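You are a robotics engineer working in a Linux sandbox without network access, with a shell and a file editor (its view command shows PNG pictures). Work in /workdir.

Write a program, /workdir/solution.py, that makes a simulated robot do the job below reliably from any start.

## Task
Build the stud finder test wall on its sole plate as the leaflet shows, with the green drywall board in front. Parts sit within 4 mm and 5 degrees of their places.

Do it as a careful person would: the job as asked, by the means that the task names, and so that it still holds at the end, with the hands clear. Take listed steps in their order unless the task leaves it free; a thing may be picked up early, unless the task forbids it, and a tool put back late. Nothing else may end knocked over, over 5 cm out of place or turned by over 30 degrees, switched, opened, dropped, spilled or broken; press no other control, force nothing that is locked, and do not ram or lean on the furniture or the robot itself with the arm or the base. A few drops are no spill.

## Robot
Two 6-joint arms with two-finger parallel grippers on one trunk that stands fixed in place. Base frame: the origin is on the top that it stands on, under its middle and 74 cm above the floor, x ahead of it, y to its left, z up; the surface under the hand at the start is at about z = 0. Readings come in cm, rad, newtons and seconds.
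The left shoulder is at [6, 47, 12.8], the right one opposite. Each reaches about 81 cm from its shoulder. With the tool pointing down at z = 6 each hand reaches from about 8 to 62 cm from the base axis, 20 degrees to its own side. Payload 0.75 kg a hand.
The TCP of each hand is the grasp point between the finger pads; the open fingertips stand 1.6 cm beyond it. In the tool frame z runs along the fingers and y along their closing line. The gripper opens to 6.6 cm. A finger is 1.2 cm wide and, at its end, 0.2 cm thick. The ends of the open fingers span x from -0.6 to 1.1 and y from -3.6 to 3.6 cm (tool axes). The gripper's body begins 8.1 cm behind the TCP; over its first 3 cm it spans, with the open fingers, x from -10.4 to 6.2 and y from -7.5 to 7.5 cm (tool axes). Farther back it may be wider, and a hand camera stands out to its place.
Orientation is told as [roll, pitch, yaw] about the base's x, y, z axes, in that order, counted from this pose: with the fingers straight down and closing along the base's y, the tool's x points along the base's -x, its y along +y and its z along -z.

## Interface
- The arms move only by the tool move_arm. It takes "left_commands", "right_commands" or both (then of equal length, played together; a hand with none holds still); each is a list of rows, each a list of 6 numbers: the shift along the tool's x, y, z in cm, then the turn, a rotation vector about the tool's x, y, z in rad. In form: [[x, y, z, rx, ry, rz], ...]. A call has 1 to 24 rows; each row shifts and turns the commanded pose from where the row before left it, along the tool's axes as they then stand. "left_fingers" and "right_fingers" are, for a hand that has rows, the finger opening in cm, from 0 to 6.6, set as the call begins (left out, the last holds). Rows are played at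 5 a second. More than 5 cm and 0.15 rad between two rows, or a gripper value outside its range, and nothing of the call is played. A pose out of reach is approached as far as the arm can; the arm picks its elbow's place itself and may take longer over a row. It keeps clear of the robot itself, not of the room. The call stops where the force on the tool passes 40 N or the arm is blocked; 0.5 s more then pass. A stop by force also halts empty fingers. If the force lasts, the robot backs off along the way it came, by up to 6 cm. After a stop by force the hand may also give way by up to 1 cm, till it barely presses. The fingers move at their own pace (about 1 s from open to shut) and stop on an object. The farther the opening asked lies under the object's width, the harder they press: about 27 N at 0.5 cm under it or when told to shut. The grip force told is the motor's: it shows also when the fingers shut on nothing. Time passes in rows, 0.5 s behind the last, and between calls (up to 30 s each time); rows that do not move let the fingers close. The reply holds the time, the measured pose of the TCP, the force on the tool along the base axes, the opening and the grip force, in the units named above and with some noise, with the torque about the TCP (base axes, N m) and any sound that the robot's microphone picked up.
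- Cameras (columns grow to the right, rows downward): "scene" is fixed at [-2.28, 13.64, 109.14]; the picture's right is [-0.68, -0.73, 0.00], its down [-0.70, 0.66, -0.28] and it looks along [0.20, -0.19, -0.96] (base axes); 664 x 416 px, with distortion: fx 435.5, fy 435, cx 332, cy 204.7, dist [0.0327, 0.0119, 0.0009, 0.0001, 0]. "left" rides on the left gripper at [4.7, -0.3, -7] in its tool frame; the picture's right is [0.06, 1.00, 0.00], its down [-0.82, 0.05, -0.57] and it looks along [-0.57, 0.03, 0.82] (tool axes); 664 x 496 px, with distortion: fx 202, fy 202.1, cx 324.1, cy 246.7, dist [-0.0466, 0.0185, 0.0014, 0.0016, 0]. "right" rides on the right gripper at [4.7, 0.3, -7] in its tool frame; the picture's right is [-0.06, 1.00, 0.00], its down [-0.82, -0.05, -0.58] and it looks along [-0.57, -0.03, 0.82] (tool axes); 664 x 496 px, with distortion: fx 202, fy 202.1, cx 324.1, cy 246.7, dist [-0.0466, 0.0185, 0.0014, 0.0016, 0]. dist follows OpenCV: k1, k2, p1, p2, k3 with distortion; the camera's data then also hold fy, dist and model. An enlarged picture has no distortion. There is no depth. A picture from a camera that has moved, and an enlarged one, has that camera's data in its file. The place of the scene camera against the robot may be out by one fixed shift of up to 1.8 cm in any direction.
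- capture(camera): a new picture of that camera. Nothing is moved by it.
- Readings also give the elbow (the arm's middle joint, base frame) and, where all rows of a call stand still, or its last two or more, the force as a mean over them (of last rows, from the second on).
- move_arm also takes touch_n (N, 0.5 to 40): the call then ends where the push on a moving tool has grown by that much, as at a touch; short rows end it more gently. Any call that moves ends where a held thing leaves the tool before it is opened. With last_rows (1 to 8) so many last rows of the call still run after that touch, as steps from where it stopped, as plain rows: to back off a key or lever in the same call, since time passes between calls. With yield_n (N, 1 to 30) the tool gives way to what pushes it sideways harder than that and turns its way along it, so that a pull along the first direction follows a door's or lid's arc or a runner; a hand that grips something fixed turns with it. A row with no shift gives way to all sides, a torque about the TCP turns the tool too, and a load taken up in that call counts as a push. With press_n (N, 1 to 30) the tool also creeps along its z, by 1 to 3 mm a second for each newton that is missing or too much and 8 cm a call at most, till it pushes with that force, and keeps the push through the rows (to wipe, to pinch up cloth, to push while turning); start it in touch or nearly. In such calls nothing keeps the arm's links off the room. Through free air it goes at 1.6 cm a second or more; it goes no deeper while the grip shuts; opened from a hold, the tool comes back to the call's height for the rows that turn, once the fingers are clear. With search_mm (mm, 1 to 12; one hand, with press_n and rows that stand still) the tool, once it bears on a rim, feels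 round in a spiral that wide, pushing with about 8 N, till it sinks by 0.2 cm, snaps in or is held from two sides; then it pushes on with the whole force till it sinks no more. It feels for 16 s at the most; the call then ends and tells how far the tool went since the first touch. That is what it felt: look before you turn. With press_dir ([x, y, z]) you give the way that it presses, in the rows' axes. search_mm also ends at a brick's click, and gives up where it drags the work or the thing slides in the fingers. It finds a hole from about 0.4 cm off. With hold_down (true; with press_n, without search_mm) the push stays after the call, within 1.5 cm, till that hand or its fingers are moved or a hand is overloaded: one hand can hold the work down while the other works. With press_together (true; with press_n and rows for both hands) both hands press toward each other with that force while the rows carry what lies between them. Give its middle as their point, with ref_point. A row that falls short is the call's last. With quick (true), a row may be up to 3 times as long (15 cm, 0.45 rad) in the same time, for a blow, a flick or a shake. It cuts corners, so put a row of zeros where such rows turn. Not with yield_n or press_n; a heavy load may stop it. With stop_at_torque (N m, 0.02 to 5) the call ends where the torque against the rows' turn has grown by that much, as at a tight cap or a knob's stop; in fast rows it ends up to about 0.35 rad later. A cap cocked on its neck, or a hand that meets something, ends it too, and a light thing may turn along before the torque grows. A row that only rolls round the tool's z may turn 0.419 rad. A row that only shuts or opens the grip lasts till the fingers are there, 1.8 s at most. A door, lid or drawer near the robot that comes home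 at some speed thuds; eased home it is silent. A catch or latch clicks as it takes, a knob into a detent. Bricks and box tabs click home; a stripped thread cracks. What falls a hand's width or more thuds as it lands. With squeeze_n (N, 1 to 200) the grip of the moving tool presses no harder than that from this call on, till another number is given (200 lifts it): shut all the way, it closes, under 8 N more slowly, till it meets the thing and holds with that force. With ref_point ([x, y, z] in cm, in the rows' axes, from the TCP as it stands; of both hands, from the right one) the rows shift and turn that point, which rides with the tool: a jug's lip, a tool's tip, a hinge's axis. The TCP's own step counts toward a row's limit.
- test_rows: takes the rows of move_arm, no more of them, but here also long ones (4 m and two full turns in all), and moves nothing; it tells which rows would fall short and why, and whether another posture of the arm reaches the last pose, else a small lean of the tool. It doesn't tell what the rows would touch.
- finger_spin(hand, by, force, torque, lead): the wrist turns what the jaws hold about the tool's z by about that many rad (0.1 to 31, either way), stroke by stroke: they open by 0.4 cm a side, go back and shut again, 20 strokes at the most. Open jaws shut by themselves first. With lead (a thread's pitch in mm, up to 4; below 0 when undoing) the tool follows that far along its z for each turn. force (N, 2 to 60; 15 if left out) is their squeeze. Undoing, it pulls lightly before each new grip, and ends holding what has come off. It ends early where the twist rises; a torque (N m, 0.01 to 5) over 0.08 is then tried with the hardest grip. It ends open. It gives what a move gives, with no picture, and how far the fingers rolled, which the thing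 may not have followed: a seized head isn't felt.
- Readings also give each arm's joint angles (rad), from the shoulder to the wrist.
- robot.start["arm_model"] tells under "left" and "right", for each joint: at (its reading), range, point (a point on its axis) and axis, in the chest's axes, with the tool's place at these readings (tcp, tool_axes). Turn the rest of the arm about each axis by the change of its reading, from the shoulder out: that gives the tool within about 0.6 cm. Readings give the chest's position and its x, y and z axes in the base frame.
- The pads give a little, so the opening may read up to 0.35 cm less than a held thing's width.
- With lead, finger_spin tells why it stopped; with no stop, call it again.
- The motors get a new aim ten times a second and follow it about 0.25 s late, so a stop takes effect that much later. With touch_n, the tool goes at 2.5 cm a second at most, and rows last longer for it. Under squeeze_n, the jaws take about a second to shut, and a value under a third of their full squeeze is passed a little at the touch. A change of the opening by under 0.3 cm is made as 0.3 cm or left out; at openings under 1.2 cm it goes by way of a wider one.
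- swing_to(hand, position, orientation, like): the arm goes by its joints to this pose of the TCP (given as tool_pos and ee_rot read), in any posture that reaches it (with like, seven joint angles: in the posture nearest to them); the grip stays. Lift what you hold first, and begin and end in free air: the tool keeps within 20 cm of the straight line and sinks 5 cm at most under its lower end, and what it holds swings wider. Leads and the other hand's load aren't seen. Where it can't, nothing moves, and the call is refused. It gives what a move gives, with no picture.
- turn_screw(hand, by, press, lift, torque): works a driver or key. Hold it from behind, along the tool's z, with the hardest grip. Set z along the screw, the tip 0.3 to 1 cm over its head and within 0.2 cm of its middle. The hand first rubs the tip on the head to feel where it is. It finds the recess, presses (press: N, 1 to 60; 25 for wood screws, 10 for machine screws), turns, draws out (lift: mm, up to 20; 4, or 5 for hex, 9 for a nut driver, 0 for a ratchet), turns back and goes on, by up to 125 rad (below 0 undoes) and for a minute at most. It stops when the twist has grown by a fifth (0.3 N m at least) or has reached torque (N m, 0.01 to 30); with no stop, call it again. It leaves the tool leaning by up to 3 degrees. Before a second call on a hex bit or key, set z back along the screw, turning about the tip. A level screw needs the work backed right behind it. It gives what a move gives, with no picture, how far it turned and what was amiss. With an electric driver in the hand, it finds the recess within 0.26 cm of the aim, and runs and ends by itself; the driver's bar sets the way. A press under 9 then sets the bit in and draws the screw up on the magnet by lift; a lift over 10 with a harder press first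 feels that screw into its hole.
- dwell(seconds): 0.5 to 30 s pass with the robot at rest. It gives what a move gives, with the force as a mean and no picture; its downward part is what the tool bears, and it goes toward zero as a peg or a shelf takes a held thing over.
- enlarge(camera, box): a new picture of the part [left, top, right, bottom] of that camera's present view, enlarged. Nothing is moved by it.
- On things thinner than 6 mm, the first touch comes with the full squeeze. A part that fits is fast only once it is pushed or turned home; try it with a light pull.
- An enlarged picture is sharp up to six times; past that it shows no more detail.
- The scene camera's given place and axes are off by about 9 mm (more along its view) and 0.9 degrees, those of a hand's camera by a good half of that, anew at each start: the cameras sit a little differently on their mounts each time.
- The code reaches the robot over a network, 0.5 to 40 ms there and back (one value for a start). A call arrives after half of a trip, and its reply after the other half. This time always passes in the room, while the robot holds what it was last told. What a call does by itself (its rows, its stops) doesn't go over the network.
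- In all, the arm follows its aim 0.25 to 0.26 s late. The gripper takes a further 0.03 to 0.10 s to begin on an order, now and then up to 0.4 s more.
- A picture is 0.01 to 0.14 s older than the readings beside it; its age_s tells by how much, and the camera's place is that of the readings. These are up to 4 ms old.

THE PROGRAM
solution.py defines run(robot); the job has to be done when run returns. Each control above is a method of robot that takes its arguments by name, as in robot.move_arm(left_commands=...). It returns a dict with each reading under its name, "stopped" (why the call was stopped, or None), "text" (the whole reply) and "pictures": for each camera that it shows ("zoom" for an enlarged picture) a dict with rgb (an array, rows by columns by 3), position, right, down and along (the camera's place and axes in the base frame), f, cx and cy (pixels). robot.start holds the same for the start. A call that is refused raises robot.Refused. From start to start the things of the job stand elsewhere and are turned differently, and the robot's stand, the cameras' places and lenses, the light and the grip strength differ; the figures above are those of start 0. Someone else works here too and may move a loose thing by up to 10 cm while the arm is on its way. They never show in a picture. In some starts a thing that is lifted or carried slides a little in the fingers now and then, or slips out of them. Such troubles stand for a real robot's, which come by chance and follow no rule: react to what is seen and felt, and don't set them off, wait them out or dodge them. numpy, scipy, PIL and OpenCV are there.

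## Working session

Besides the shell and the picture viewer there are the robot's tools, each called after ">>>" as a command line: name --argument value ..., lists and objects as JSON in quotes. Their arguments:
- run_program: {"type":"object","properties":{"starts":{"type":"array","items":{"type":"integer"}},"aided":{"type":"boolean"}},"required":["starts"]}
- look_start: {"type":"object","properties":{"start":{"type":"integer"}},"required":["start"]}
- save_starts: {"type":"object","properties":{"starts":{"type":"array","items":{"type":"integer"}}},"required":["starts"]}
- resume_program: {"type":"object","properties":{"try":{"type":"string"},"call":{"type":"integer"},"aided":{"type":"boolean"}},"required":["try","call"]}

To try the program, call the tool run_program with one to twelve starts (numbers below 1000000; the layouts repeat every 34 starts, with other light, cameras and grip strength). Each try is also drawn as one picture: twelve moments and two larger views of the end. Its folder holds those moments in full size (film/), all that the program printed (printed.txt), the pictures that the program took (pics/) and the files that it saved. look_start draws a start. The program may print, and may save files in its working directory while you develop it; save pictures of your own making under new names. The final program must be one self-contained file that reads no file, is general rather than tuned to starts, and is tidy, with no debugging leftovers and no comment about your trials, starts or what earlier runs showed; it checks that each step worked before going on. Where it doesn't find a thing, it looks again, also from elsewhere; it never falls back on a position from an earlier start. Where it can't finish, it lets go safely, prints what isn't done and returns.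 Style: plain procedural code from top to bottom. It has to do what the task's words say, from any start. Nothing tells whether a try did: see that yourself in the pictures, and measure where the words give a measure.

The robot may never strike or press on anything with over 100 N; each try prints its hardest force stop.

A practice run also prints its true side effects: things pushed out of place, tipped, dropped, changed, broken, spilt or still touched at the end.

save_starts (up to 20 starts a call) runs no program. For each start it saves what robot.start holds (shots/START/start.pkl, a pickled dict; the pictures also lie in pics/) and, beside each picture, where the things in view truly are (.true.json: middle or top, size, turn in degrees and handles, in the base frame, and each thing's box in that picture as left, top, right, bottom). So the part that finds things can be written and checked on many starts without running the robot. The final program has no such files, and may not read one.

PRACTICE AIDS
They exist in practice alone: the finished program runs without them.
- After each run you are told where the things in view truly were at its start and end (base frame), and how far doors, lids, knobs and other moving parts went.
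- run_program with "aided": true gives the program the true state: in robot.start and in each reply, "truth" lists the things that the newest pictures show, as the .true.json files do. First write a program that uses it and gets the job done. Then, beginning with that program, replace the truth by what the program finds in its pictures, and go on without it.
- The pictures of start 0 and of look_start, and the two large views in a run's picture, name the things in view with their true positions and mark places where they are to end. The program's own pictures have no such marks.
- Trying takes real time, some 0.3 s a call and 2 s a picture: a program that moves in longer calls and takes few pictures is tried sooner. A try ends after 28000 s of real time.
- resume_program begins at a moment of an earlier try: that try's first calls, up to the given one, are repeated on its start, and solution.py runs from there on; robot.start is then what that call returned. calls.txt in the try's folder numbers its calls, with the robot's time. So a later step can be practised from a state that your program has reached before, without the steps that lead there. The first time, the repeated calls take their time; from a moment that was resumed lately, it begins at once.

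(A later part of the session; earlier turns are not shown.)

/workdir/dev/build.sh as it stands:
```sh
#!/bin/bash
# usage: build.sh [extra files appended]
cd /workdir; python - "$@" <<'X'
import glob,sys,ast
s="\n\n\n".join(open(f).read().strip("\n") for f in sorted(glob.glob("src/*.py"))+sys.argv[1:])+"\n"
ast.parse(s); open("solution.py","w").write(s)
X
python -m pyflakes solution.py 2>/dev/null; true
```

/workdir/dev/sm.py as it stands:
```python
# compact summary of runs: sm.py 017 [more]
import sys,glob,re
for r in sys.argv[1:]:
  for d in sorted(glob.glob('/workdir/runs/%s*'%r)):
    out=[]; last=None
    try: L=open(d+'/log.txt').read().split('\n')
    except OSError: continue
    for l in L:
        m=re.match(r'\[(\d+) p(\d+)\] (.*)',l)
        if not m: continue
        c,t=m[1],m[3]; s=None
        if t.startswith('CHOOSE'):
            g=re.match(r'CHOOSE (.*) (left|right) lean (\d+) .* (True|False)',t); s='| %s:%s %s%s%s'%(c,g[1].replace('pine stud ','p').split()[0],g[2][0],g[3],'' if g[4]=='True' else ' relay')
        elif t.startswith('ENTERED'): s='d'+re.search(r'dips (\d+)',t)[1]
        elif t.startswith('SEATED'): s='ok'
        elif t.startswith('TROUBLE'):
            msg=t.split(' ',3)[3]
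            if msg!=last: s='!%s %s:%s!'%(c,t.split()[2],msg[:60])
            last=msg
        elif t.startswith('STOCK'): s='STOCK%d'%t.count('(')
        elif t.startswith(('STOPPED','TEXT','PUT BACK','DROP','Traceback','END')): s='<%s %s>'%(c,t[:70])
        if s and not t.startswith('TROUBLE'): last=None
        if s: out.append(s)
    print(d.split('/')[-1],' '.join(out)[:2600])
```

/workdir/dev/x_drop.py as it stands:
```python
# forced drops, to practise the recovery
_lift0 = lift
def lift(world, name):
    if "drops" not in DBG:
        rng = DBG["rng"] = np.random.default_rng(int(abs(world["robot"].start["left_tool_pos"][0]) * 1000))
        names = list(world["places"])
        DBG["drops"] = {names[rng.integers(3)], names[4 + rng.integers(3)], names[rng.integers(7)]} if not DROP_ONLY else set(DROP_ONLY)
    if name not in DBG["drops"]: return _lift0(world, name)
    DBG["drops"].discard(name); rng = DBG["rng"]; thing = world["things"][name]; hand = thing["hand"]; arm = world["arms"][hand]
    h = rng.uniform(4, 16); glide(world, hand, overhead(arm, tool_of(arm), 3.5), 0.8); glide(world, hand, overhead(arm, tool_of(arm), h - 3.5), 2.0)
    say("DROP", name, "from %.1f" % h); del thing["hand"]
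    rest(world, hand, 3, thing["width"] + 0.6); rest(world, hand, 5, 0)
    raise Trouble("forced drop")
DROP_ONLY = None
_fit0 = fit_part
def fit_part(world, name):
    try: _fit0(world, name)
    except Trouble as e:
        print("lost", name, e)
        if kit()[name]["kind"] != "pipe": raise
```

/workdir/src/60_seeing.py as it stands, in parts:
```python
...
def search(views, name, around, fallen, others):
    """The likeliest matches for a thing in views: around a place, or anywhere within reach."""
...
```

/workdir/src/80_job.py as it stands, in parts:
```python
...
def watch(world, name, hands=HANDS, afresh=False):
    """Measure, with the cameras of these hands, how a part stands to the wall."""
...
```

>>> run_program --starts '[23,24,27,28,29,30]'

```text
start 23: the program ran to its end; ended at 931 s after 544 calls; force stops 0; side effects: none; picture: runs/021_start23/film.png
truly, at the start (base frame, cm): pine stud middle [33.1, 20.2, 6.7], turned -86.0 degrees; steel stud middle [15.4, 30.8, 6.7], turned -17.0 degrees; pine stud middle [28.3, 28.6, 6.7], turned -45.0 degrees; top plate middle [1.6, 22.6, 0.9], turned -118.0 degrees; copper pipe middle [2.4, -15.0, 8.5], turned -73.0 degrees; white pipe middle [4.3, -21.2, 8.5], turned -73.0 degrees; blue conduit middle [6.1, -27.5, 8.5], turned -73.0 degrees; drywall board middle [28.6, -26.4, 7.3], turned -85.0 degrees; plywood board middle [34.6, -25.9, 7.3], turned -85.0 degrees; test wall leaflet middle [49.6, 16.3, 13.3], turned -94.0 degrees; board stand middle [31.6, -26.1, 1.3], turned -85.0 degrees; pipe block middle [4.3, -21.2, 1.5], turned -73.0 degrees; sanding block middle [57.0, -28.0, 1.5], turned -98.0 degrees
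truly, at the end (base frame, cm): pine stud middle [21.0, -8.8, 7.9], turned -90.0 degrees; steel stud middle [21.0, 2.0, 7.9], turned -90.0 degrees; pine stud middle [21.0, 12.8, 7.9], turned -90.0 degrees; top plate middle [21.1, 2.0, 13.4], turned -90.0 degrees; copper pipe middle [21.0, 7.5, 9.1], turned -99.0 degrees; white pipe middle [20.9, -1.9, 9.1], turned -103.0 degrees; blue conduit middle [20.9, -5.3, 9.1], turned -103.0 degrees; drywall board middle [17.8, 1.9, 7.7], turned -90.0 degrees; plywood board middle [24.2, 1.9, 7.7], turned -90.0 degrees; board stand middle [31.4, -26.2, 1.3], turned -85.0 degrees; pipe block middle [4.3, -21.2, 1.5], turned -73.0 degrees; test wall leaflet middle [49.6, 16.3, 13.3], turned -94.0 degrees
The wall is built.

start 24: the program ran to its end; ended at 983 s after 589 calls; force stops 0; side effects: none; picture: runs/021_start24/film.png
truly, at the start (base frame, cm): pine stud middle [29.2, 22.4, 6.7], turned -86.0 degrees; steel stud middle [26.5, 32.3, 6.7], turned -34.0 degrees; pine stud middle [27.6, 15.3, 6.7], turned -44.0 degrees; top plate middle [12.2, 25.4, 0.9], turned 66.0 degrees; copper pipe middle [18.4, -34.4, 8.5], turned -72.0 degrees; white pipe middle [20.5, -40.6, 8.5], turned -71.0 degrees; blue conduit middle [22.5, -46.7, 8.5], turned -72.0 degrees; drywall board middle [39.1, -36.6, 7.3], turned -98.0 degrees; plywood board middle [45.0, -37.4, 7.3], turned -98.0 degrees; pipe block middle [20.5, -40.5, 1.5], turned -72.0 degrees; board stand middle [42.0, -37.0, 1.3], turned -98.0 degrees; sanding block middle [62.0, -38.0, 1.5], turned -98.0 degrees
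truly, at the end (base frame, cm): pine stud middle [26.0, 2.8, 7.9], turned -90.0 degrees; steel stud middle [26.0, -8.0, 7.9], turned -90.0 degrees; pine stud middle [26.0, -18.8, 7.9], turned -90.0 degrees; top plate middle [26.0, -8.0, 13.4], turned -90.0 degrees; copper pipe middle [25.9, -2.7, 9.1], turned -94.0 degrees; white pipe middle [25.9, -11.8, 9.1], turned -28.0 degrees; blue conduit middle [26.1, -15.3, 9.1], turned -17.0 degrees; drywall board middle [22.8, -8.0, 7.7], turned -90.0 degrees; plywood board middle [29.2, -8.0, 7.7], turned -90.0 degrees; pipe block middle [20.4, -40.6, 1.5], turned -72.0 degrees; board stand middle [41.7, -37.0, 1.3], turned -98.0 degrees
The wall is built.

start 27: the program ran to its end; ended at 976 s after 578 calls; force stops 0; side effects: none; picture: runs/021_start27/film.png
truly, at the start (base frame, cm): pine stud middle [35.0, 22.6, 6.7], turned -78.0 degrees; steel stud middle [45.8, 28.9, 6.7], turned -119.0 degrees; pine stud middle [20.3, 8.8, 6.7], turned 28.0 degrees; top plate middle [23.7, 27.8, 0.9], turned -75.0 degrees; copper pipe middle [13.3, -19.9, 8.5], turned -81.0 degrees; white pipe middle [14.3, -26.4, 8.5], turned -81.0 degrees; blue conduit middle [15.3, -32.8, 8.5], turned -81.0 degrees; drywall board middle [40.9, -38.7, 7.3], turned -83.0 degrees; plywood board middle [46.9, -38.0, 7.3], turned -83.0 degrees; pipe block middle [14.3, -26.4, 1.5], turned -81.0 degrees; board stand middle [43.9, -38.4, 1.3], turned -83.0 degrees; test wall leaflet middle [55.0, 0.6, 13.3], turned -72.0 degrees
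truly, at the end (base frame, cm): pine stud middle [31.0, 2.8, 7.9], turned -90.0 degrees; steel stud middle [31.0, -8.0, 7.9], turned -90.0 degrees; pine stud middle [31.0, -18.8, 7.9], turned -90.0 degrees; top plate middle [31.1, -8.0, 13.4], turned -90.0 degrees; copper pipe middle [31.1, -2.5, 9.1], turned -103.0 degrees; white pipe middle [30.9, -11.8, 9.1], turned -90.0 degrees; blue conduit middle [30.9, -15.5, 9.1], turned -71.0 degrees; drywall board middle [27.8, -8.1, 7.7], turned -90.0 degrees; plywood board middle [34.2, -8.0, 7.7], turned -90.0 degrees; pipe block middle [14.3, -26.4, 1.5], turned -81.0 degrees; board stand middle [43.5, -38.4, 1.3], turned -84.0 degrees
The wall is built.

start 28: the program ran to its end; ended at 942 s after 563 calls; force stops 0; side effects: none; picture: runs/021_start28/film.png
truly, at the start (base frame, cm): pine stud middle [22.4, 20.8, 6.7], turned -110.0 degrees; steel stud middle [28.1, 41.7, 6.7], turned -104.0 degrees; pine stud middle [28.6, 26.5, 6.7], turned 42.0 degrees; top plate middle [14.9, 23.0, 0.9], turned -90.0 degrees; copper pipe middle [6.4, -14.3, 8.5], turned -69.0 degrees; white pipe middle [8.7, -20.4, 8.5], turned -69.0 degrees; blue conduit middle [11.0, -26.5, 8.5], turned -69.0 degrees; drywall board middle [30.9, -28.9, 7.3], turned -105.0 degrees; plywood board middle [36.7, -30.5, 7.3], turned -105.0 degrees; test wall leaflet middle [49.1, 16.4, 13.3], turned -73.0 degrees; board stand middle [33.8, -29.7, 1.3], turned -105.0 degrees; sanding block middle [62.0, -28.0, 1.5], turned -98.0 degrees; pipe block middle [8.7, -20.4, 1.5], turned -69.0 degrees; parts bin middle [58.0, -54.0, 6.3], turned -86.0 degrees
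truly, at the end (base frame, cm): pine stud middle [26.0, -8.8, 7.9], turned -90.0 degrees; steel stud middle [26.0, 2.0, 7.9], turned -90.0 degrees; pine stud middle [26.0, 12.8, 7.9], turned 90.0 degrees; top plate middle [26.1, 2.0, 13.4], turned -90.0 degrees; copper pipe middle [26.1, 7.4, 9.1], turned -26.0 degrees; white pipe middle [26.0, -1.9, 9.1], turned -93.0 degrees; blue conduit middle [26.1, -5.3, 9.1], turned -79.0 degrees; drywall board middle [22.7, 1.9, 7.7], turned -90.0 degrees; plywood board middle [29.2, 1.9, 7.7], turned -90.0 degrees; board stand middle [33.7, -29.7, 1.3], turned -105.0 degrees; pipe block middle [8.7, -20.4, 1.5], turned -70.0 degrees; test wall leaflet middle [49.1, 16.4, 13.3], turned -73.0 degrees
The wall is built.

start 29: the program ran to its end; ended at 1236 s after 715 calls; force stops 0; side effects: none; picture: runs/021_start29/film.png
truly, at the start (base frame, cm): pine stud middle [29.0, 15.8, 6.7], turned -80.0 degrees; steel stud middle [32.7, 35.6, 6.7], turned -69.0 degrees; pine stud middle [29.8, 26.5, 6.7], turned -145.0 degrees; top plate middle [17.1, 24.0, 0.9], turned -116.0 degrees; copper pipe middle [13.5, -19.1, 8.5], turned -111.0 degrees; white pipe middle [11.2, -25.1, 8.5], turned -111.0 degrees; blue conduit middle [8.8, -31.2, 8.5], turned -111.0 degrees; drywall board middle [35.9, -32.3, 7.3], turned -83.0 degrees; plywood board middle [41.9, -31.6, 7.3], turned -83.0 degrees; board stand middle [38.9, -32.0, 1.3], turned -83.0 degrees; test wall leaflet middle [55.0, 10.6, 13.3], turned -88.0 degrees; sanding block middle [67.0, -33.0, 1.5], turned -98.0 degrees; pipe block middle [11.2, -25.1, 1.5], turned -111.0 degrees; parts bin middle [63.0, -59.0, 6.3], turned -86.0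 degrees
truly, at the end (base frame, cm): pine stud middle [31.0, -13.8, 7.9], turned -90.0 degrees; steel stud middle [31.0, -3.0, 7.9], turned -90.0 degrees; pine stud middle [31.0, 7.8, 7.9], turned -90.0 degrees; top plate middle [31.1, -3.0, 13.4], turned -90.0 degrees; copper pipe middle [30.9, 2.3, 9.1], turned -120.0 degrees; white pipe middle [31.0, -6.9, 9.1], turned -124.0 degrees; blue conduit middle [30.9, -10.3, 9.1], turned -120.0 degrees; drywall board middle [27.8, -3.1, 7.7], turned -90.0 degrees; plywood board middle [34.1, -3.0, 7.7], turned -90.0 degrees; board stand middle [38.6, -32.0, 1.3], turned -82.0 degrees; pipe block middle [11.2, -25.1, 1.5], turned -111.0 degrees
The wall is built.

start 30: the program ran to its end; ended at 991 s after 604 calls; force stops 0; side effects: none; picture: runs/021_start30/film.png
truly, at the start (base frame, cm): pine stud middle [27.2, 28.8, 6.7], turned -60.0 degrees; steel stud middle [39.6, 31.9, 6.7], turned 117.0 degrees; pine stud middle [31.8, 18.6, 6.7], turned -67.0 degrees; top plate middle [12.9, 21.8, 0.9], turned -61.0 degrees; copper pipe middle [29.4, -24.1, 8.5], turned -113.0 degrees; white pipe middle [26.9, -30.1, 8.5], turned -113.0 degrees; blue conduit middle [24.3, -36.1, 8.5], turned -113.0 degrees; drywall board middle [46.1, -32.6, 7.3], turned -121.0 degrees; plywood board middle [51.3, -35.6, 7.3], turned -121.0 degrees; test wall leaflet middle [55.3, 4.5, 13.3], turned -96.0 degrees; pipe block middle [26.9, -30.1, 1.5], turned -113.0 degrees; board stand middle [48.7, -34.1, 1.3], turned -121.0 degrees; sanding block middle [67.0, -33.0, 1.5], turned -98.0 degrees; parts bin middle [63.0, -59.0, 6.3], turned -86.0 degrees
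truly, at the end (base frame, cm): pine stud middle [31.0, 7.8, 7.9], turned -90.0 degrees; steel stud middle [31.0, -3.0, 7.9], turned 90.0 degrees; pine stud middle [31.0, -13.8, 7.9], turned -90.0 degrees; top plate middle [31.0, -3.0, 13.4], turned -90.0 degrees; copper pipe middle [31.0, 2.4, 9.1], turned -120.0 degrees; white pipe middle [30.9, -6.9, 9.1], turned -102.0 degrees; blue conduit middle [30.9, -10.5, 9.1], turned -77.0 degrees; drywall board middle [27.8, -3.1, 7.7], turned -90.0 degrees; plywood board middle [34.2, -3.1, 7.7], turned -90.0 degrees; pipe block middle [26.9, -30.1, 1.5], turned -113.0 degrees; board stand middle [48.7, -34.1, 1.3], turned -121.0 degrees
The wall is built.
```

View /workdir/runs/021_start29/film.png

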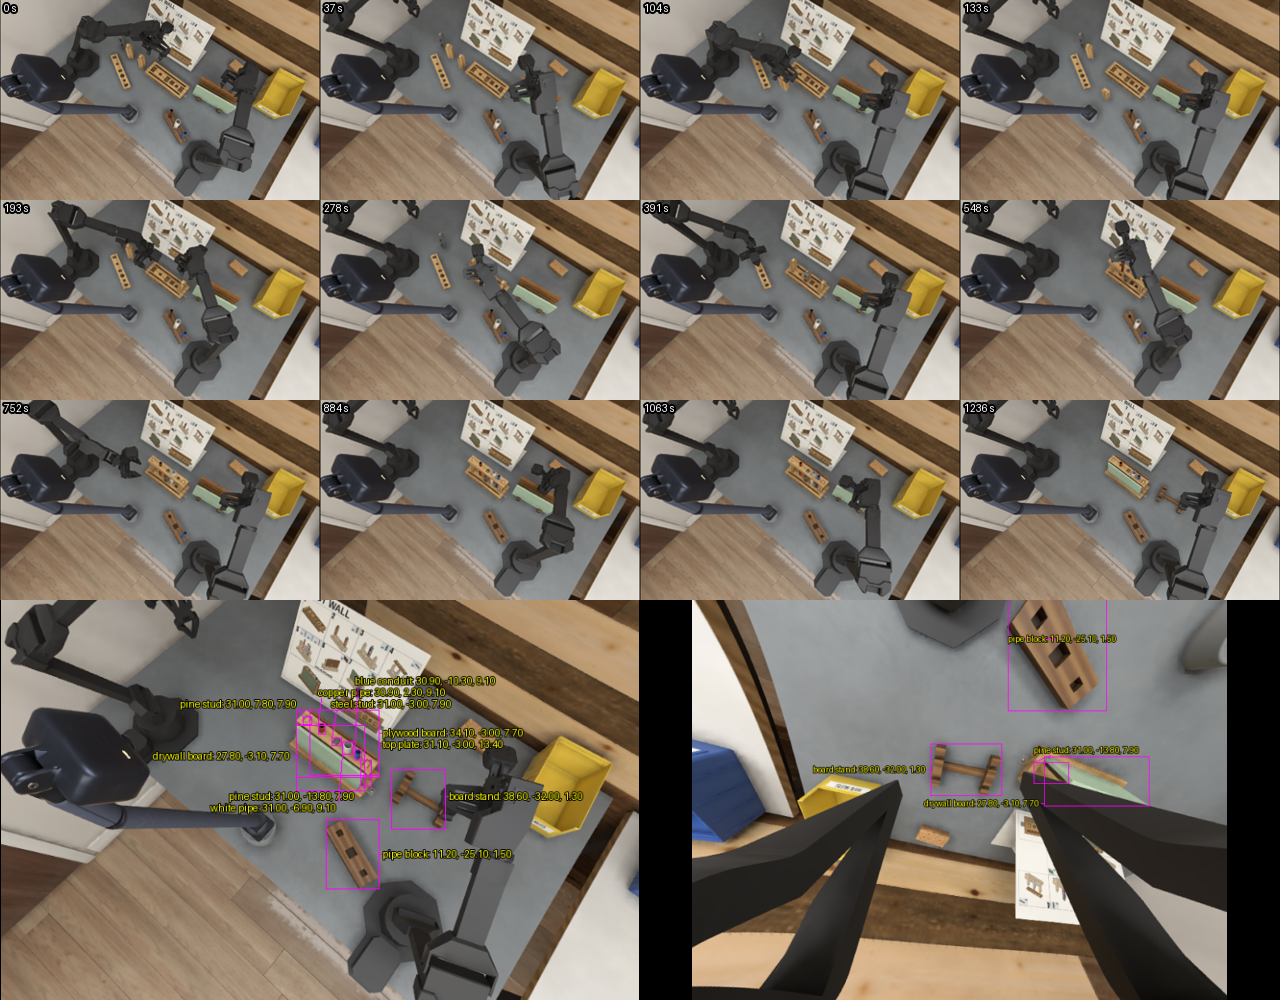

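```bash
cd /workdir && python dev/sm.py 021 | cut -c1-900; head -c 1500 shots/29/pics/000_scene.true.json
```

```text
021_start23 STOCK10 | 36:p2 l20 d1 ok | 82:p1 l0 d1 ok | 129:steel l0 d1 ok | 171:top l0 d1 ok | 216:copper r36 d3 d1 ok | 288:white r20 d1 d1 ok | 353:blue r10 d1 d3 ok | 435:plywood r10 d1 ok | 493:drywall r0 d1 ok <544 END t=1101>
021_start24 STOCK10 | 36:p2 r36 d1 ok | 84:p1 l0 d1 ok | 126:steel l20 d1 ok | 171:top l20 d1 ok | 219:copper r20 d4 d4 ok | 313:white r10 d1 d1 ok | 392:blue r10 d2 d1 ok | 455:plywood r0 d6 ok | 531:drywall r0 d5 ok <589 END t=1147>
021_start27 STOCK10 | 35:p1 r20 d1 ok | 83:p2 l10 d2 ok | 135:steel l36 d4 ok | 187:top l28 !192 sight:the top plate is no longer where it was! STOCK7 | 220:top l28 d1 ok | 265:copper r20 d1 d1 ok | 343:white r10 d1 d4 ok | 425:blue r10 d1 d1 ok | 487:plywood r0 d1 ok | 533:drywall r0 d1 ok <578 END t=1092>
021_start28 STOCK10 | 35:p2 l20 d1 ok | 80:p1 l0 d2 ok | 127:steel l0 d1 ok | 170:top l0 d1 ok | 213:copper r36 d1 d1 ok | 281:white r20 d1 d4 ok | 368:blue r10 d1 d4 ok | 454:plywood r10 d2 ok | 520:drywall r0 d1 ok <563 END t=1093>
021_start29 STOCK10 | 35:p2 l0 relay | 66:p2 r0 d1 ok | 107:p1 l0 d1 ok | 154:steel l20 d1 ok | 200:top l20 <213 STOPPED move_arm stopped in row 6 (left hand): the held thing left the> !213 play:the top plate slipped out of the fingers! STOCK7 | 242:top l12 d1 ok | 288:copper r28 d1 d2 ok | 367:white r20 d1 d1 ok | 444:blue r10 d1 d1 ok | 514:plywood r10 <526 STOPPED move_arm stopped in row 9 (right hand): the held thing left th> !526 play:the plywood board slipped out of the fingers! STOCK3 | 555:plywood r0 d1 ok | 613:drywall r0 d2 | 667:drywall r0 d2 ok <715 END t=1326>
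021_start30 STOCK10 | 35:p2 l36 d1 ok | 83:p1 l0 d1 ok | 132:steel l20 d1 ok | 183:top l20 d2 ok | 235:copper r28 d1 d2 ok | 301:white r20 d4 d1 ok | 400:blue r10 d1 d1 ok | 492:plywood r10 d5 ok | 556:drywall r0 d2 ok <604 END t=1110>
{"time_s": 0.0, "things": [{"name": "pine stud", "centre": [29.0, 15.8, 6.7], "size": [2.6, 3.8, 13.3], "yaw": -80.0, "tilt": 0, "foot_top_z": [0.0, 13.3], "box": [285, 112, 302, 145]}, {"name": "steel stud", "centre": [32.7, 35.6, 6.7], "size": [2.6, 3.8, 13.3], "yaw": -69.0, "tilt": 0, "foot_top_z": [0.0, 13.3], "box": [244, 74, 262, 102]}, {"name": "pine stud", "centre": [29.8, 26.5, 6.7], "size": [2.6, 3.8, 13.3], "yaw": -145.0, "tilt": 0, "foot_top_z": [0.0, 13.3], "box": [260, 91, 279, 121]}, {"name": "top plate", "centre": [17.1, 24.0, 0.9], "size": [26.0, 4.6, 1.8], "yaw": -116.0, "tilt": 0, "foot_top_z": [0.0, 1.8], "box": [228, 111, 272, 188]}, {"name": "copper pipe", "centre": [13.5, -19.1, 8.5], "size": [1.6, 1.6, 15.8], "yaw": -111.0, "tilt": 0, "foot_top_z": [0.6, 16.4], "box": [349, 226, 359, 247]}, {"name": "white pipe", "centre": [11.2, -25.1, 8.5], "size": [2.5, 2.4, 15.8], "yaw": -111.0, "tilt": 0, "foot_top_z": [0.6, 16.4], "box": [359, 247, 375, 269]}, {"name": "blue conduit", "centre": [8.8, -31.2, 8.5], "size": [1.6, 1.6, 15.8], "yaw": -111.0, "tilt": 0, "foot_top_z": [0.6, 16.4], "box": [373, 273, 388, 288]}, {"name": "drywall board", "centre": [35.9, -32.3, 7.3], "size": [24.0, 0.9, 13.0], "yaw": -83.0, "tilt": 0, "foot_top_z": [0.8, 13.8], "box": [398, 176, 491, 237]}, {"name": "plywood board", "centre": [41.9, -31.6, 7.3], "size": [24.0, 0.9, 13.0], "yaw": -83.0, "tilt": 0, "foot_top_z": [0.8, 13.8], "box": [410, 158, 493, 218]}, {"name": "board sta
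```

```bash
cd /workdir && awk -F'[][ ]' '($2>=205 && $2<=246) || ($2>=520 && $2<=557) || ($2>=625 && $2<=715)' runs/021_start29/log.txt | cut -c1-250
```

```text
[206 p60]  sight moved [-0.01  0.04 -0.01] m 148/153 
[209 p61]  sight moved [ 0.03 -0.01 -0.02] m 147/159 
[213 p61] STOPPED move_arm stopped in row 6 (left hand): the held thing left the tool; the commanded pose is now the measured one
[213 p61] TROUBLE in play the top plate slipped out of the fingers
[213 p61] TROUBLE in pick the top plate slipped out of the fingers
[238 p71] STOCK {'leaflet': (55.4, 10.7, 1.1, 0.0), 'drywall board': (36.0, -32.3, 7.3, 0.0), 'plywood board': (42.0, -31.7, 7.3, 0.0), 'copper pipe': (13.7, -18.8, 8.5, 0.0), 'blue conduit': (8.8, -30.9, 8.5, 0.0), 'white pipe': (11.2, -24.9, 8.5, 0
[242 p71] CHOOSE top plate left lean 12 pad [0.   0.   1.15] to [31.33 -2.95 12.5 ] True t=539
[245 p72]  sight moved [ 0.18 -0.01 -0.  ] m 202/202 
[521 p154]  sight moved [-0.07 -0.01  0.02] m 56/80 
[523 p155]  sight moved [-0.24  0.09  0.31] m 76/80 
[526 p155] STOPPED move_arm stopped in row 9 (right hand): the held thing left the tool; the commanded pose is now the measured one
[526 p155] TROUBLE in play the plywood board slipped out of the fingers
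[526 p155] TROUBLE in pick the plywood board slipped out of the fingers
[551 p165] STOCK {'leaflet': (55.7, 10.7, 1.1, 0.0), 'drywall board': (35.8, -32.4, 7.3, 0.0), 'plywood board': (41.7, -31.1, 7.2, 1.4)}
[555 p165] CHOOSE plywood board right lean 0 pad [ 0.   0.  12.2] to [34.52 -2.98  1.2 ] True t=1077
[557 p166]  sight moved [ 0.05  0.13 -0.1 ] m 98/104 
[626 p186] PICK opening 0.90
[630 p187]  watch*1 foot [-0.36 -2.17  8.44] lean [ 1.4  -0.27] yaw 0.6 m 70/74 sole 44/71 dgrip [-0.03 -0.    2.71] [ 0.  -0.8 -0.2] 
[633 p187]  post left eye-work [-21.14 -17.6   34.83]
[635 p189]  watch*2 foot [ 0.08 -2.    5.86] lean [-1.29  0.51] yaw -0.2 m 248/279 sole 168/177 dgrip [-0.18  0.01 -1.98] [-0.2  0.7  0. ] 
[637 p189]  steer 3.10 (2) foot [-0.06  0.06  2.99] lean [ 0.02 -0.09] yaw 0.1 Fz -5
[639 p191]  watch 2 foot [-0.03  0.05  2.99] lean [-0.02  0.05] yaw 0.1 m 255/285 sole 131/131 dgrip [-0.01 -0.   -0.02] [-0.2 -0.  -0. ] 
[640 p191]  steer 2.50 (1) foot [-0.03  0.11  2.51] lean [ 0.55 -0.25] yaw 0.1 Fz -1
[642 p193]  watch 2 foot [-0.05  0.1   2.53] lean [ 0.58 -0.26] yaw 0.1 m 250/284 sole 128/129 dgrip [-0.  0.  0.] [ 0.  0. -0.] 
[642 p193]  steer 2.50 (0) foot [-0.05  0.1   2.53] lean [ 0.58 -0.26] yaw 0.1 Fz -1
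[643 p193]  dip 1.35 (1) foot [-0.07  0.02  1.71] lean [0.13 0.15] yaw 0.1 Fz 1
[644 p193]  dip 1.41 (1) foot [0.07 0.04 1.23] lean [-0.38  0.28] yaw -0.1 Fz 1
[646 p195]  watch 2 foot [0.09 0.03 1.22] lean [-0.47  0.28] yaw -0.0 m 179/209 sole 129/129 dgrip [ 0.   -0.   -0.01] [-0.   0.1  0. ] 
[646 p195] ENTERED drywall board 2.0 dips 2 pics 8
[649 p195]  steer 0.75 (3) foot [ 0.19 -0.1   0.59] lean [-0.3   0.16] yaw -0.0 Fz -5
[654 p197]  watch*2 foot [ 0.15 -0.09 -0.91] lean [0.12 0.18] yaw 0.0 m 171/254 sole 102/140  
[658 p197]  post right eye-work [  8.71 -14.01  20.5 ]
[660 p199]  watch*2 foot [-0.06  0.08  0.05] lean [ 0.   -3.85] yaw -0.0 m 290/290 sole 127/128  
[667 p199] CHOOSE drywall board right lean 0 pad [ 0.   0.  12.2] to [28.13 -2.92  1.2 ] True t=1257
[670 p200]  sight moved [ 0.05 -0.25  0.02] m 75/107 
[672 p201]  sight moved [-0.27  0.37  0.21] m 98/110 
[677 p202]  sight moved [-0.01  0.   -0.05] m 62/82 
[679 p203]  sight moved [ 0.44  0.01 -0.27] m 71/78 
[684 p203] PICK opening 0.90
[686 p204]  watch*1 foot [ 0.05 -1.55  7.82] lean [ 0.19 -0.3 ] yaw 0.1 m 72/78 sole 39/40 dgrip [-0.04 -0.    2.51] [ 0.  -0.5 -0.2] 
[689 p204]  post left eye-work [-21.17 -17.65  34.82]
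[691 p206]  watch*2 foot [-0.14 -2.27  6.61] lean [-0.58  0.42] yaw 0.1 m 247/280 sole 175/183 dgrip [-0.25  0.09 -2.05] [-0.1  0.6  0. ] 
[692 p206]  steer 3.10 (1) foot [-0.07  0.    3.07] lean [-0.13 -0.04] yaw -0.4 Fz 0
[694 p208]  watch 2 foot [-0.06 -0.01  3.08] lean [-0.    0.02] yaw -0.3 m 251/288 sole 131/136 dgrip [ 0.01 -0.   -0.  ] [-0.  -0.1 -0. ] 
[699 p208]  steer 2.50 (5) foot [-0.14  0.08  2.61] lean [ 0.79 -0.42] yaw -0.0 Fz -4
[701 p210]  watch 2 foot [-0.11  0.08  2.62] lean [ 0.69 -0.47] yaw 0.0 m 250/287 sole 129/135 dgrip [0.   0.   0.01] [ 0.   0.1 -0. ] 
[701 p210]  steer 2.50 (0) foot [-0.11  0.08  2.62] lean [ 0.69 -0.47] yaw 0.0 Fz -4
[702 p210]  dip 1.35 (1) foot [-0.08 -0.01  1.77] lean [-0.1  -0.05] yaw 0.0 Fz -2
[703 p210]  dip 1.47 (1) foot [-0.04 -0.05  1.4 ] lean [-0.38  0.18] yaw -0.0 Fz -3
[705 p212]  watch 2 foot [-0.06 -0.02  1.39] lean [-0.43  0.09] yaw -0.0 m 174/213 sole 130/133 dgrip [-0.01  0.   -0.01] [0.1 0.1 0. ] 
[705 p212] ENTERED drywall board 2.0 dips 2 pics 8
[706 p212]  steer 0.96 (1) foot [ 0.05 -0.06  0.9 ] lean [-0.43  0.08] yaw -0.0 Fz -1
[711 p214]  watch*2 foot [ 0.02 -0.    0.  ] lean [0.2  0.28] yaw 0.0 m 237/261 sole 139/146  
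[715 p214] SEATED drywall board foot [ 0.02 -0.    0.  ] lean [0.2  0.28] yaw 0.0 
[715 p214] END t=1326
```

```bash
cd /workdir && python - <<'X'
import glob,re,numpy as np
for d in sorted(glob.glob('runs/01[89]*')+glob.glob('runs/02*')):
    out=[];name=None
    for l in open(d+'/log.txt'):
        if 'CHOOSE' in l: name=l.split('CHOOSE ')[1][:5]
        m=re.search(r'^\[(\d+).*watch(.)(\d).*dgrip \[(.*?)\] \[(.*?)\]',l)
        if m:
            a=np.array(m[4].split(),float); r=np.array(m[5].split(),float)
            if abs(a).max()>.6 or abs(r).max()>4: out.append('%s:%s%s%s x%.1f z%.1f r%.0f'%(m[1],name,m[2],m[3],a[0],a[2],r[1]))
    print(d[5:],' | '.join(out)[:700])
X
```

```text
018_start0 
018_start11 53:pine *1 x0.6 z0.8 r0 | 255:top p*1 x0.1 z0.2 r8 | 298:coppe*1 x0.4 z0.8 r0
018_start14 
018_start16 
018_start7 193:top p*1 x0.1 z1.5 r13 | 213:top p 2 x0.4 z-1.5 r-4
018_start9 609:drywa*1 x-1.0 z-0.0 r2 | 614:drywa*2 x0.9 z0.1 r-2
019_start1 615:plywo*2 x-0.8 z0.1 r-0
019_start10 
019_start13 
019_start5 526:plywo 2 x0.0 z0.1 r4 | 575:drywa*1 x-0.6 z0.1 r2
019_start6 824:plywo*1 x-0.0 z-0.6 r2 | 886:drywa*2 x1.1 z0.1 r-3
019_start8 522:plywo 2 x-0.8 z0.0 r0
020_start15 247:top p*1 x0.3 z0.8 r-1 | 292:coppe*1 x0.5 z1.4 r0
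020_start17 643:plywo*2 x-0.7 z0.5 r0
020_start19 199:steel*1 x0.7 z-0.5 r-2 | 725:steel*1 x0.1 z0.1 r12 | 731:steel*2 x-0.2 z-0.1 r-7 | 783:top p*1 x-0.0 z-0.0 r-10 | 811:top p 2 x0.1 z0.6 r-0
020_start20 170:pine *1 x-0.1 z1.5 r-0
020_start21 
020_start22 224:steel*1 x0.6 z1.4 r0
021_start23 
021_start24 500:plywo 2 x0.3 z0.1 r5 | 549:drywa*1 x-0.8 z0.7 r-0 | 555:drywa*2 x0.7 z-0.8 r1
021_start27 
021_start28 
021_start29 80:pine *1 x0.1 z0.9 r-0 | 630:drywa*1 x-0.0 z2.7 r-1 | 635:drywa*2 x-0.2 z-2.0 r1 | 686:drywa*1 x-0.0 z2.5 r-0 | 691:drywa*2 x-0.2 z-2.0 r1
021_start30 252:coppe*1 x0.5 z0.6 r1 | 580:drywa*2 x-0.7 z0.4 r-2
```

```bash
cd /workdir && sed -i 's/h = rng.uniform(4, 16)/h = rng.uniform(5, 16)/' dev/x_drop.py && dev/build.sh dev/debug.py dev/x_drop.py
```

```text
(no output)
```

>>> run_program --starts '[31,32,33,2,4,18]' --aided true

```text
start 31: the program ran to its end; ended at 6363 s after 3764 calls; force stops 2, the hardest at 40 N; side effects: none; picture: runs/022_start31/film.png
truly, at the start (base frame, cm): pine stud middle [23.2, 26.2, 6.7], turned -66.0 degrees; steel stud middle [41.0, 36.0, 6.7], turned 122.0 degrees; pine stud middle [32.0, 21.1, 6.7], turned -121.0 degrees; top plate middle [11.4, 25.8, 0.9], turned -114.0 degrees; copper pipe middle [24.0, -22.9, 8.5], turned -95.0 degrees; white pipe middle [23.5, -29.4, 8.5], turned -95.0 degrees; blue conduit middle [22.9, -35.9, 8.5], turned -95.0 degrees; drywall board middle [38.9, -31.6, 7.3], turned -92.0 degrees; plywood board middle [44.9, -31.8, 7.3], turned -92.0 degrees; test wall leaflet middle [57.6, 9.2, 13.3], turned -78.0 degrees; pipe block middle [23.5, -29.4, 1.5], turned -95.0 degrees; board stand middle [41.9, -31.7, 1.3], turned -92.0 degrees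; sanding block middle [67.0, -33.0, 1.5], turned -98.0 degrees
truly, at the end (base frame, cm): pine stud middle [31.0, 7.8, 7.9], turned -90.0 degrees; steel stud middle [31.0, -3.0, 7.9], turned -90.0 degrees; pine stud middle [31.0, -13.8, 7.9], turned -90.0 degrees; top plate middle [31.0, -2.9, 13.4], turned 90.0 degrees; white pipe middle [-1.6, -9.2, 1.3], turned -51.0 degrees; blue conduit middle [35.1, -37.1, 0.8], turned 171.0 degrees; drywall board middle [27.8, -3.1, 7.7], turned -90.0 degrees; plywood board middle [34.2, -2.9, 7.7], turned -90.0 degrees; pipe block middle [23.4, -29.4, 1.5], turned -95.0 degrees; board stand middle [41.7, -31.9, 1.3], turned -92.0 degrees
lost copper pipe no way to bring the copper pipe to its place
lost white pipe no way to bring the white pipe to its place
lost blue conduit the blue conduit is nowhere to be seen
Not in place: copper pipe, blue conduit, white pipe

start 32: the program ran to its end; ended at 1400 s after 768 calls; force stops 0; side effects: none; picture: runs/022_start32/film.png
truly, at the start (base frame, cm): pine stud middle [40.5, 22.6, 6.7], turned -76.0 degrees; steel stud middle [28.8, 35.2, 6.7], turned 0.0 degrees; pine stud middle [30.5, 23.4, 6.7], turned 83.0 degrees; top plate middle [11.1, 20.6, 0.9], turned 70.0 degrees; copper pipe middle [24.0, -24.2, 8.5], turned -99.0 degrees; white pipe middle [23.1, -30.6, 8.5], turned -99.0 degrees; blue conduit middle [22.1, -37.0, 8.5], turned -99.0 degrees; drywall board middle [40.8, -35.9, 7.3], turned -58.0 degrees; plywood board middle [45.9, -32.8, 7.3], turned -58.0 degrees; test wall leaflet middle [57.5, 9.5, 13.3], turned -100.0 degrees; pipe block middle [23.1, -30.6, 1.5], turned -99.0 degrees; board stand middle [43.3, -34.4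, 1.3], turned -58.0 degrees; sanding block middle [67.0, -33.0, 1.5], turned -98.0 degrees
truly, at the end (base frame, cm): pine stud middle [31.0, -13.8, 7.9], turned -90.0 degrees; steel stud middle [31.0, -3.0, 7.9], turned -90.0 degrees; pine stud middle [31.0, 7.8, 7.9], turned -90.0 degrees; top plate middle [31.1, -3.0, 13.4], turned -90.0 degrees; copper pipe middle [30.9, 2.5, 9.1], turned -100.0 degrees; white pipe middle [30.9, -6.9, 9.1], turned -72.0 degrees; blue conduit middle [30.9, -10.5, 9.1], turned -67.0 degrees; drywall board middle [27.8, -3.0, 7.7], turned -90.0 degrees; plywood board middle [34.2, -2.9, 7.7], turned -90.0 degrees; pipe block middle [23.1, -30.6, 1.5], turned -99.0 degrees; board stand middle [43.2, -34.4, 1.3], turned -58.0 degrees
The wall is built.

start 33: the program ran to its end; ended at 612 s after 338 calls; force stops 0; side effects: none; picture: runs/022_start33/film.png
truly, at the start (base frame, cm): pine stud middle [19.7, 11.2, 6.7], turned -74.0 degrees; steel stud middle [30.8, 23.1, 6.7], turned -97.0 degrees; pine stud middle [39.4, 5.2, 6.7], turned 169.0 degrees; top plate middle [11.2, 18.9, 0.9], turned 98.0 degrees; copper pipe middle [25.9, -33.6, 8.5], turned -73.0 degrees; white pipe middle [27.8, -39.8, 8.5], turned -73.0 degrees; blue conduit middle [29.7, -46.0, 8.5], turned -73.0 degrees; drywall board middle [43.5, -44.7, 7.3], turned -83.0 degrees; plywood board middle [49.4, -43.9, 7.3], turned -83.0 degrees; pipe block middle [27.8, -39.8, 1.5], turned -73.0 degrees; board stand middle [46.4, -44.3, 1.3], turned -83.0 degrees; sanding block middle [67.0, -43.0, 1.5], turned -98.0 degrees
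truly, at the end (base frame, cm): pine stud middle [31.0, -2.2, 7.9], turned -90.0 degrees; steel stud middle [20.2, 22.3, 1.3], turned -14.0 degrees; pine stud middle [31.0, -23.8, 7.9], turned 90.0 degrees; top plate middle [11.2, 18.9, 0.9], turned 98.0 degrees; copper pipe middle [25.9, -33.6, 8.5], turned -73.0 degrees; white pipe middle [27.8, -39.8, 8.5], turned -73.0 degrees; blue conduit middle [29.7, -46.0, 8.5], turned -73.0 degrees; drywall board middle [43.5, -44.7, 7.3], turned -83.0 degrees; plywood board middle [49.4, -43.9, 7.3], turned -83.0 degrees; pipe block middle [27.8, -39.8, 1.5], turned -73.0 degrees; board stand middle [46.4, -44.3, 1.3], turned -83.0 degrees
lost steel stud no room for the left arm
Stopped: no room for the left arm
Not in place: top plate, drywall board, plywood board, copper pipe, blue conduit, white pipe, steel stud

start 2: the program ran to its end; ended at 1328 s after 778 calls; force stops 0; side effects: none; picture: runs/022_start2/film.png
truly, at the start (base frame, cm): pine stud middle [43.2, 14.1, 6.7], turned -80.0 degrees; steel stud middle [40.2, 22.0, 6.7], turned -76.0 degrees; pine stud middle [19.6, 11.7, 6.7], turned -98.0 degrees; top plate middle [28.0, 34.0, 0.9], turned -178.0 degrees; copper pipe middle [19.4, -13.4, 8.5], turned -102.0 degrees; white pipe middle [18.1, -19.8, 8.5], turned -102.0 degrees; blue conduit middle [16.8, -26.2, 8.5], turned -102.0 degrees; drywall board middle [41.4, -36.3, 7.3], turned -68.0 degrees; plywood board middle [47.0, -34.0, 7.3], turned -68.0 degrees; board stand middle [44.2, -35.1, 1.3], turned -68.0 degrees; pipe block middle [18.1, -19.8, 1.5], turned -102.0 degrees; test wall leaflet middle [61.3, 1.6, 13.3], turned -93.0 degrees; sanding block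 middle [67.0, -33.0, 1.5], turned -98.0 degrees
truly, at the end (base frame, cm): pine stud middle [31.0, 7.8, 7.9], turned -90.0 degrees; steel stud middle [31.0, -3.0, 7.9], turned 90.0 degrees; pine stud middle [31.0, -13.8, 7.9], turned -90.0 degrees; top plate middle [31.1, -3.0, 13.4], turned -90.0 degrees; copper pipe middle [31.1, 2.4, 9.1], turned -119.0 degrees; white pipe middle [30.9, -6.8, 9.1], turned -96.0 degrees; blue conduit middle [31.0, -10.5, 9.1], turned -88.0 degrees; drywall board middle [27.8, -3.1, 7.7], turned -90.0 degrees; plywood board middle [34.2, -3.0, 7.7], turned -90.0 degrees; board stand middle [43.9, -35.3, 1.3], turned -68.0 degrees; pipe block middle [18.0, -19.8, 1.5], turned -101.0 degrees
The wall is built.

start 4: the program ran to its end; ended at 1392 s after 831 calls; force stops 0; side effects: none; picture: runs/022_start4/film.png
truly, at the start (base frame, cm): pine stud middle [25.0, 17.9, 6.7], turned -127.0 degrees; steel stud middle [27.8, 30.5, 6.7], turned -112.0 degrees; pine stud middle [33.0, 15.3, 6.7], turned -43.0 degrees; top plate middle [13.1, 18.3, 0.9], turned -116.0 degrees; copper pipe middle [19.0, -35.8, 8.5], turned -64.0 degrees; white pipe middle [21.9, -41.7, 8.5], turned -63.0 degrees; blue conduit middle [24.7, -47.5, 8.5], turned -64.0 degrees; drywall board middle [38.7, -30.7, 7.3], turned -106.0 degrees; plywood board middle [44.4, -32.3, 7.3], turned -106.0 degrees; pipe block middle [21.9, -41.7, 1.5], turned -64.0 degrees; board stand middle [41.6, -31.5, 1.3], turned -106.0 degrees; sanding block middle [67.0, -38.0, 1.5], turned -98.0 degrees; parts bin middle [63.0, -64.0, 6.3], turned -86.0 degrees; test wall leaflet middle [49.8, 7.5, 13.3], turned -92.0 degrees
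truly, at the end (base frame, cm): pine stud middle [31.0, 2.8, 7.9], turned -90.0 degrees; steel stud middle [31.0, -8.0, 7.9], turned -90.0 degrees; pine stud middle [31.0, -18.8, 7.9], turned -90.0 degrees; top plate middle [31.0, -8.0, 13.4], turned -90.0 degrees; copper pipe middle [30.9, -2.6, 9.1], turned -93.0 degrees; white pipe middle [30.9, -11.9, 9.1], turned -171.0 degrees; blue conduit middle [31.1, -15.4, 9.1], turned -5.0 degrees; drywall board middle [27.8, -8.0, 7.7], turned -90.0 degrees; plywood board middle [34.1, -7.9, 7.7], turned -90.0 degrees; pipe block middle [21.8, -41.8, 1.5], turned -64.0 degrees; board stand middle [41.3, -31.4, 1.3], turned -106.0 degrees
The wall is built.

start 18: the program ran to its end; ended at 1199 s after 710 calls; force stops 0; side effects: none; picture: runs/022_start18/film.png
truly, at the start (base frame, cm): pine stud middle [33.7, 19.7, 6.7], turned -65.0 degrees; steel stud middle [42.6, 26.8, 6.7], turned 52.0 degrees; pine stud middle [40.8, 3.4, 6.7], turned 170.0 degrees; top plate middle [18.5, 21.1, 0.9], turned 59.0 degrees; copper pipe middle [29.1, -41.0, 8.5], turned -122.0 degrees; white pipe middle [25.7, -46.5, 8.5], turned -122.0 degrees; blue conduit middle [22.3, -52.0, 8.5], turned -122.0 degrees; drywall board middle [42.1, -47.1, 7.3], turned -83.0 degrees; plywood board middle [48.1, -46.4, 7.3], turned -83.0 degrees; test wall leaflet middle [55.4, -8.8, 13.3], turned -90.0 degrees; pipe block middle [25.7, -46.5, 1.5], turned -122.0 degrees; board stand middle [45.1, -46.8, 1.3], turned -83.0 degrees
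truly, at the end (base frame, cm): pine stud middle [31.0, -2.2, 7.9], turned -90.0 degrees; steel stud middle [31.0, -13.0, 7.9], turned -90.0 degrees; pine stud middle [31.0, -23.8, 7.9], turned -90.0 degrees; top plate middle [31.1, -13.0, 13.4], turned -90.0 degrees; copper pipe middle [31.0, -7.6, 9.1], turned -73.0 degrees; white pipe middle [31.0, -16.7, 9.1], turned -98.0 degrees; blue conduit middle [30.9, -20.4, 9.1], turned -44.0 degrees; drywall board middle [27.8, -13.0, 7.7], turned -90.0 degrees; plywood board middle [34.2, -12.9, 7.7], turned -90.0 degrees; pipe block middle [25.7, -46.5, 1.5], turned -122.0 degrees; board stand middle [44.9, -46.8, 1.3], turned -84.0 degrees
The wall is built.
```

```bash
cd /workdir && python dev/sm.py 022 | sed 's/<[0-9]* TEXT heard: thud>//g; s/![0-9]* pick:forced drop!//g' | cut -c1-2300
```

```text
022_start18 STOCK10 | 37:p2 r28 <53 DROP pine stud 2 from 11.3>   STOCK10 | 84:p2 r60 d1 ok | 137:p1 l10 d1 ok | 181:steel l28 d1 ok | 243:top l36 d1 ok | 291:copper r20 <302 DROP copper pipe from 14.7>   STOCK6 | 331:copper r12 d4 d1 ok | 434:white r10 <445 DROP white pipe from 14.5>  STOCK5 | 474:white r10 d1 d1 ok | 548:blue r10 d1 d1 ok | 619:plywood r0 d2 ok | 667:drywall r0 d1 ok <710 END t=1254>
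022_start2 STOCK10 | 36:p1 r20 d1 ok | 84:p2 l10 <97 DROP pine stud 2 from 8.7>   STOCK9 | 127:p2 l108 relay | 160:p2 l36 d1 ok | 208:steel l20 <220 DROP steel stud from 14.2>   STOCK8 | 249:steel l10 d1 ok | 299:top l12 d1 ok | 341:copper r28 <353 DROP copper pipe from 6.3>  STOCK6 | 382:copper r28 d1 d1 ok | 475:white r20 d2 d1 ok | 547:blue r10 d1 d1 ok | 615:plywood r10 <631 STOPPED move_arm stopped in row 8 (right hand): the held thing left th> !631 play:the plywood board slipped out of the fingers! STOCK3 | 660:plywood r0 d5 ok | 726:drywall r0 d1 ok <778 END t=1390>
022_start31 STOCK10 | 57:p2 l36 d1 ok | 101:p1 l0 d1 ok | 143:steel l20 <154 DROP steel stud from 9.2>  STOCK8 | 184:steel l10 d1 ok | 234:top l12 d1 ok | 277:copper r28 <287 DROP copper pipe from 6.8>  STOCK6 | 316:copper r28 !592 enter:the copper pipe does not go in! !688 enter:the copper pipe cannot be lined up! <688 PUT BACK copper pipe> STOCK6 | 725:copper r84 !956 enter:the copper pipe does not go in! !1044 watch:the copper pipe is not where it should be! <1044 PUT BACK copper pipe> STOCK6 | 1095:copper r84 !1320 enter:the copper pipe does not go in! !1415 watch:the copper pipe is not where it should be! <1415 PUT BACK copper pipe> STOCK6 | 1487:copper r84 !1707 enter:the copper pipe does not go in! !1824 watch:the copper pipe is not where it should be! <1824 PUT BACK copper pipe> <1843 STOPPED move_arm stopped in row 14 (right hand): the force on the tool> !1843 play:the right arm was stopped: stopped in row 14 (right hand): t!  STOCK6 !1894 choose:no way to bring the copper pipe to its place! STOCK6 !1936 choose:no way to bring the copper pipe to its place! STOCK6 !1978 choose:no way to bring the copper pipe to its place! | 1982:white r20 !2231 enter:the white pipe does not go in! !2291 watch:the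 white pipe is not where it should be! <2291 PUT BACK white pipe> STOCK6 | 2360:white r20 !2609 enter:the white pipe does not go in! !2674 watch:the white pipe is not where it should be! <2674 PUT BACK white pipe> <2728 STOPPED move_arm stopped in row 14 (right hand): the force on the tool> !2728 play:the right arm was stopped: stopped in row 14 (right hand): t! STOCK6 !2796 choose:no way to bring the white pipe to its place! STOCK6 !2838 choose:no way to bring the white pipe to its place! STOCK6 !2880 choose:no way to bring the white pipe to its place! STOCK6 !2922 choose:no way to bring the white pipe to its place! STOCK6 !2964 choose:no way to bring the white pipe to its place! STOCK6 !3006 choose:no way to bring the white pipe to its place! | 3010:blue r10 <3020 DROP blue conduit from 14.1>   STOCK6 | 3072:blue r12 !3304 enter:the blue conduit cannot be lined up! <3306 PUT BACK blue conduit> !3308 steer:the right arm cannot reach! STOCK6 | 3360:blue r48 !3363 sight:the blue conduit is no longer where it was! STOCK5 STOCK5 STOCK5 STOCK5 STOCK5 !3669 fit_part
022_start32 STOCK10 | 57:p2 l36 <71 DROP pine stud 2 from 13.4>   STOCK10 | 100:p2 l132 relay | 136:p2 r36 !139 sight:the pine stud 2 is no longer where it was! STOCK10 | 166:p2 r48 d1 ok | 214:p1 l0 <226 DROP pine stud 1 from 14.5>   STOCK9 | 255:p1 l48 d1 ok | 299:steel l20 d1 ok | 345:top l12 d1 ok | 392:copper r28 d1 d1 ok | 477:white r10 <489 DROP white pipe from 14.5>   STOCK5 | 518:white r10 d4 d1 ok | 597:blue r10 d1 d1 ok | 669:plywood r0 d2 ok | 722:drywall r0 d1 ok <768 END t=1394>
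022_start33 STOCK10 | 35:p2 r28 d1 ok | 85:p1 l20 d1 ok | 131:steel l0 relay <143 DROP steel stud from 8.3>   STOCK8 | 175:steel l48 relay !175 pick:no room for the left arm! STOCK8 | 202:steel l60 relay !202 pick:no room for the left arm! STOCK8 | 229:steel l48 relay !229 pick:no room for the left arm! STOCK8 | 256:steel l60 relay !256 pick:no room for the left arm! STOCK8 | 283:steel l48 relay !283 pick:no room for the left arm! STOCK8 | 310:steel l60 relay !310 pick:no room for the left arm! STOCK8 | 337:steel l48 relay !337 pick:no room for the left arm! <338 END t=674>
022_start4 STOCK10 | 35:p2 l0 relay <47 DROP pine stud 2 from 5.3>  STOCK10 | 78:p2 l0 relay | 114:p2 r0 d1 ok | 162:p1 l10 d2 ok | 205:steel l28 d1 ok | 249:top l28 !255 sight:the top plate is no longer where it was! STOCK7 | 284:top l0 relay | 316:top r0 d1 ok | 368:copper r20 d2 d1 ok | 487:white r10 <498 DROP white pipe from 8.1>  STOCK5 | 530:white r48 d1 d1 ok | 625:blue r10 <635 DROP blue conduit from 12.2>  STOCK4 | 664:blue r10 d1 d1 ok | 729:plywood r0 d1 ok | 775:drywall r0 d3 ok <831 END t=1458>
```

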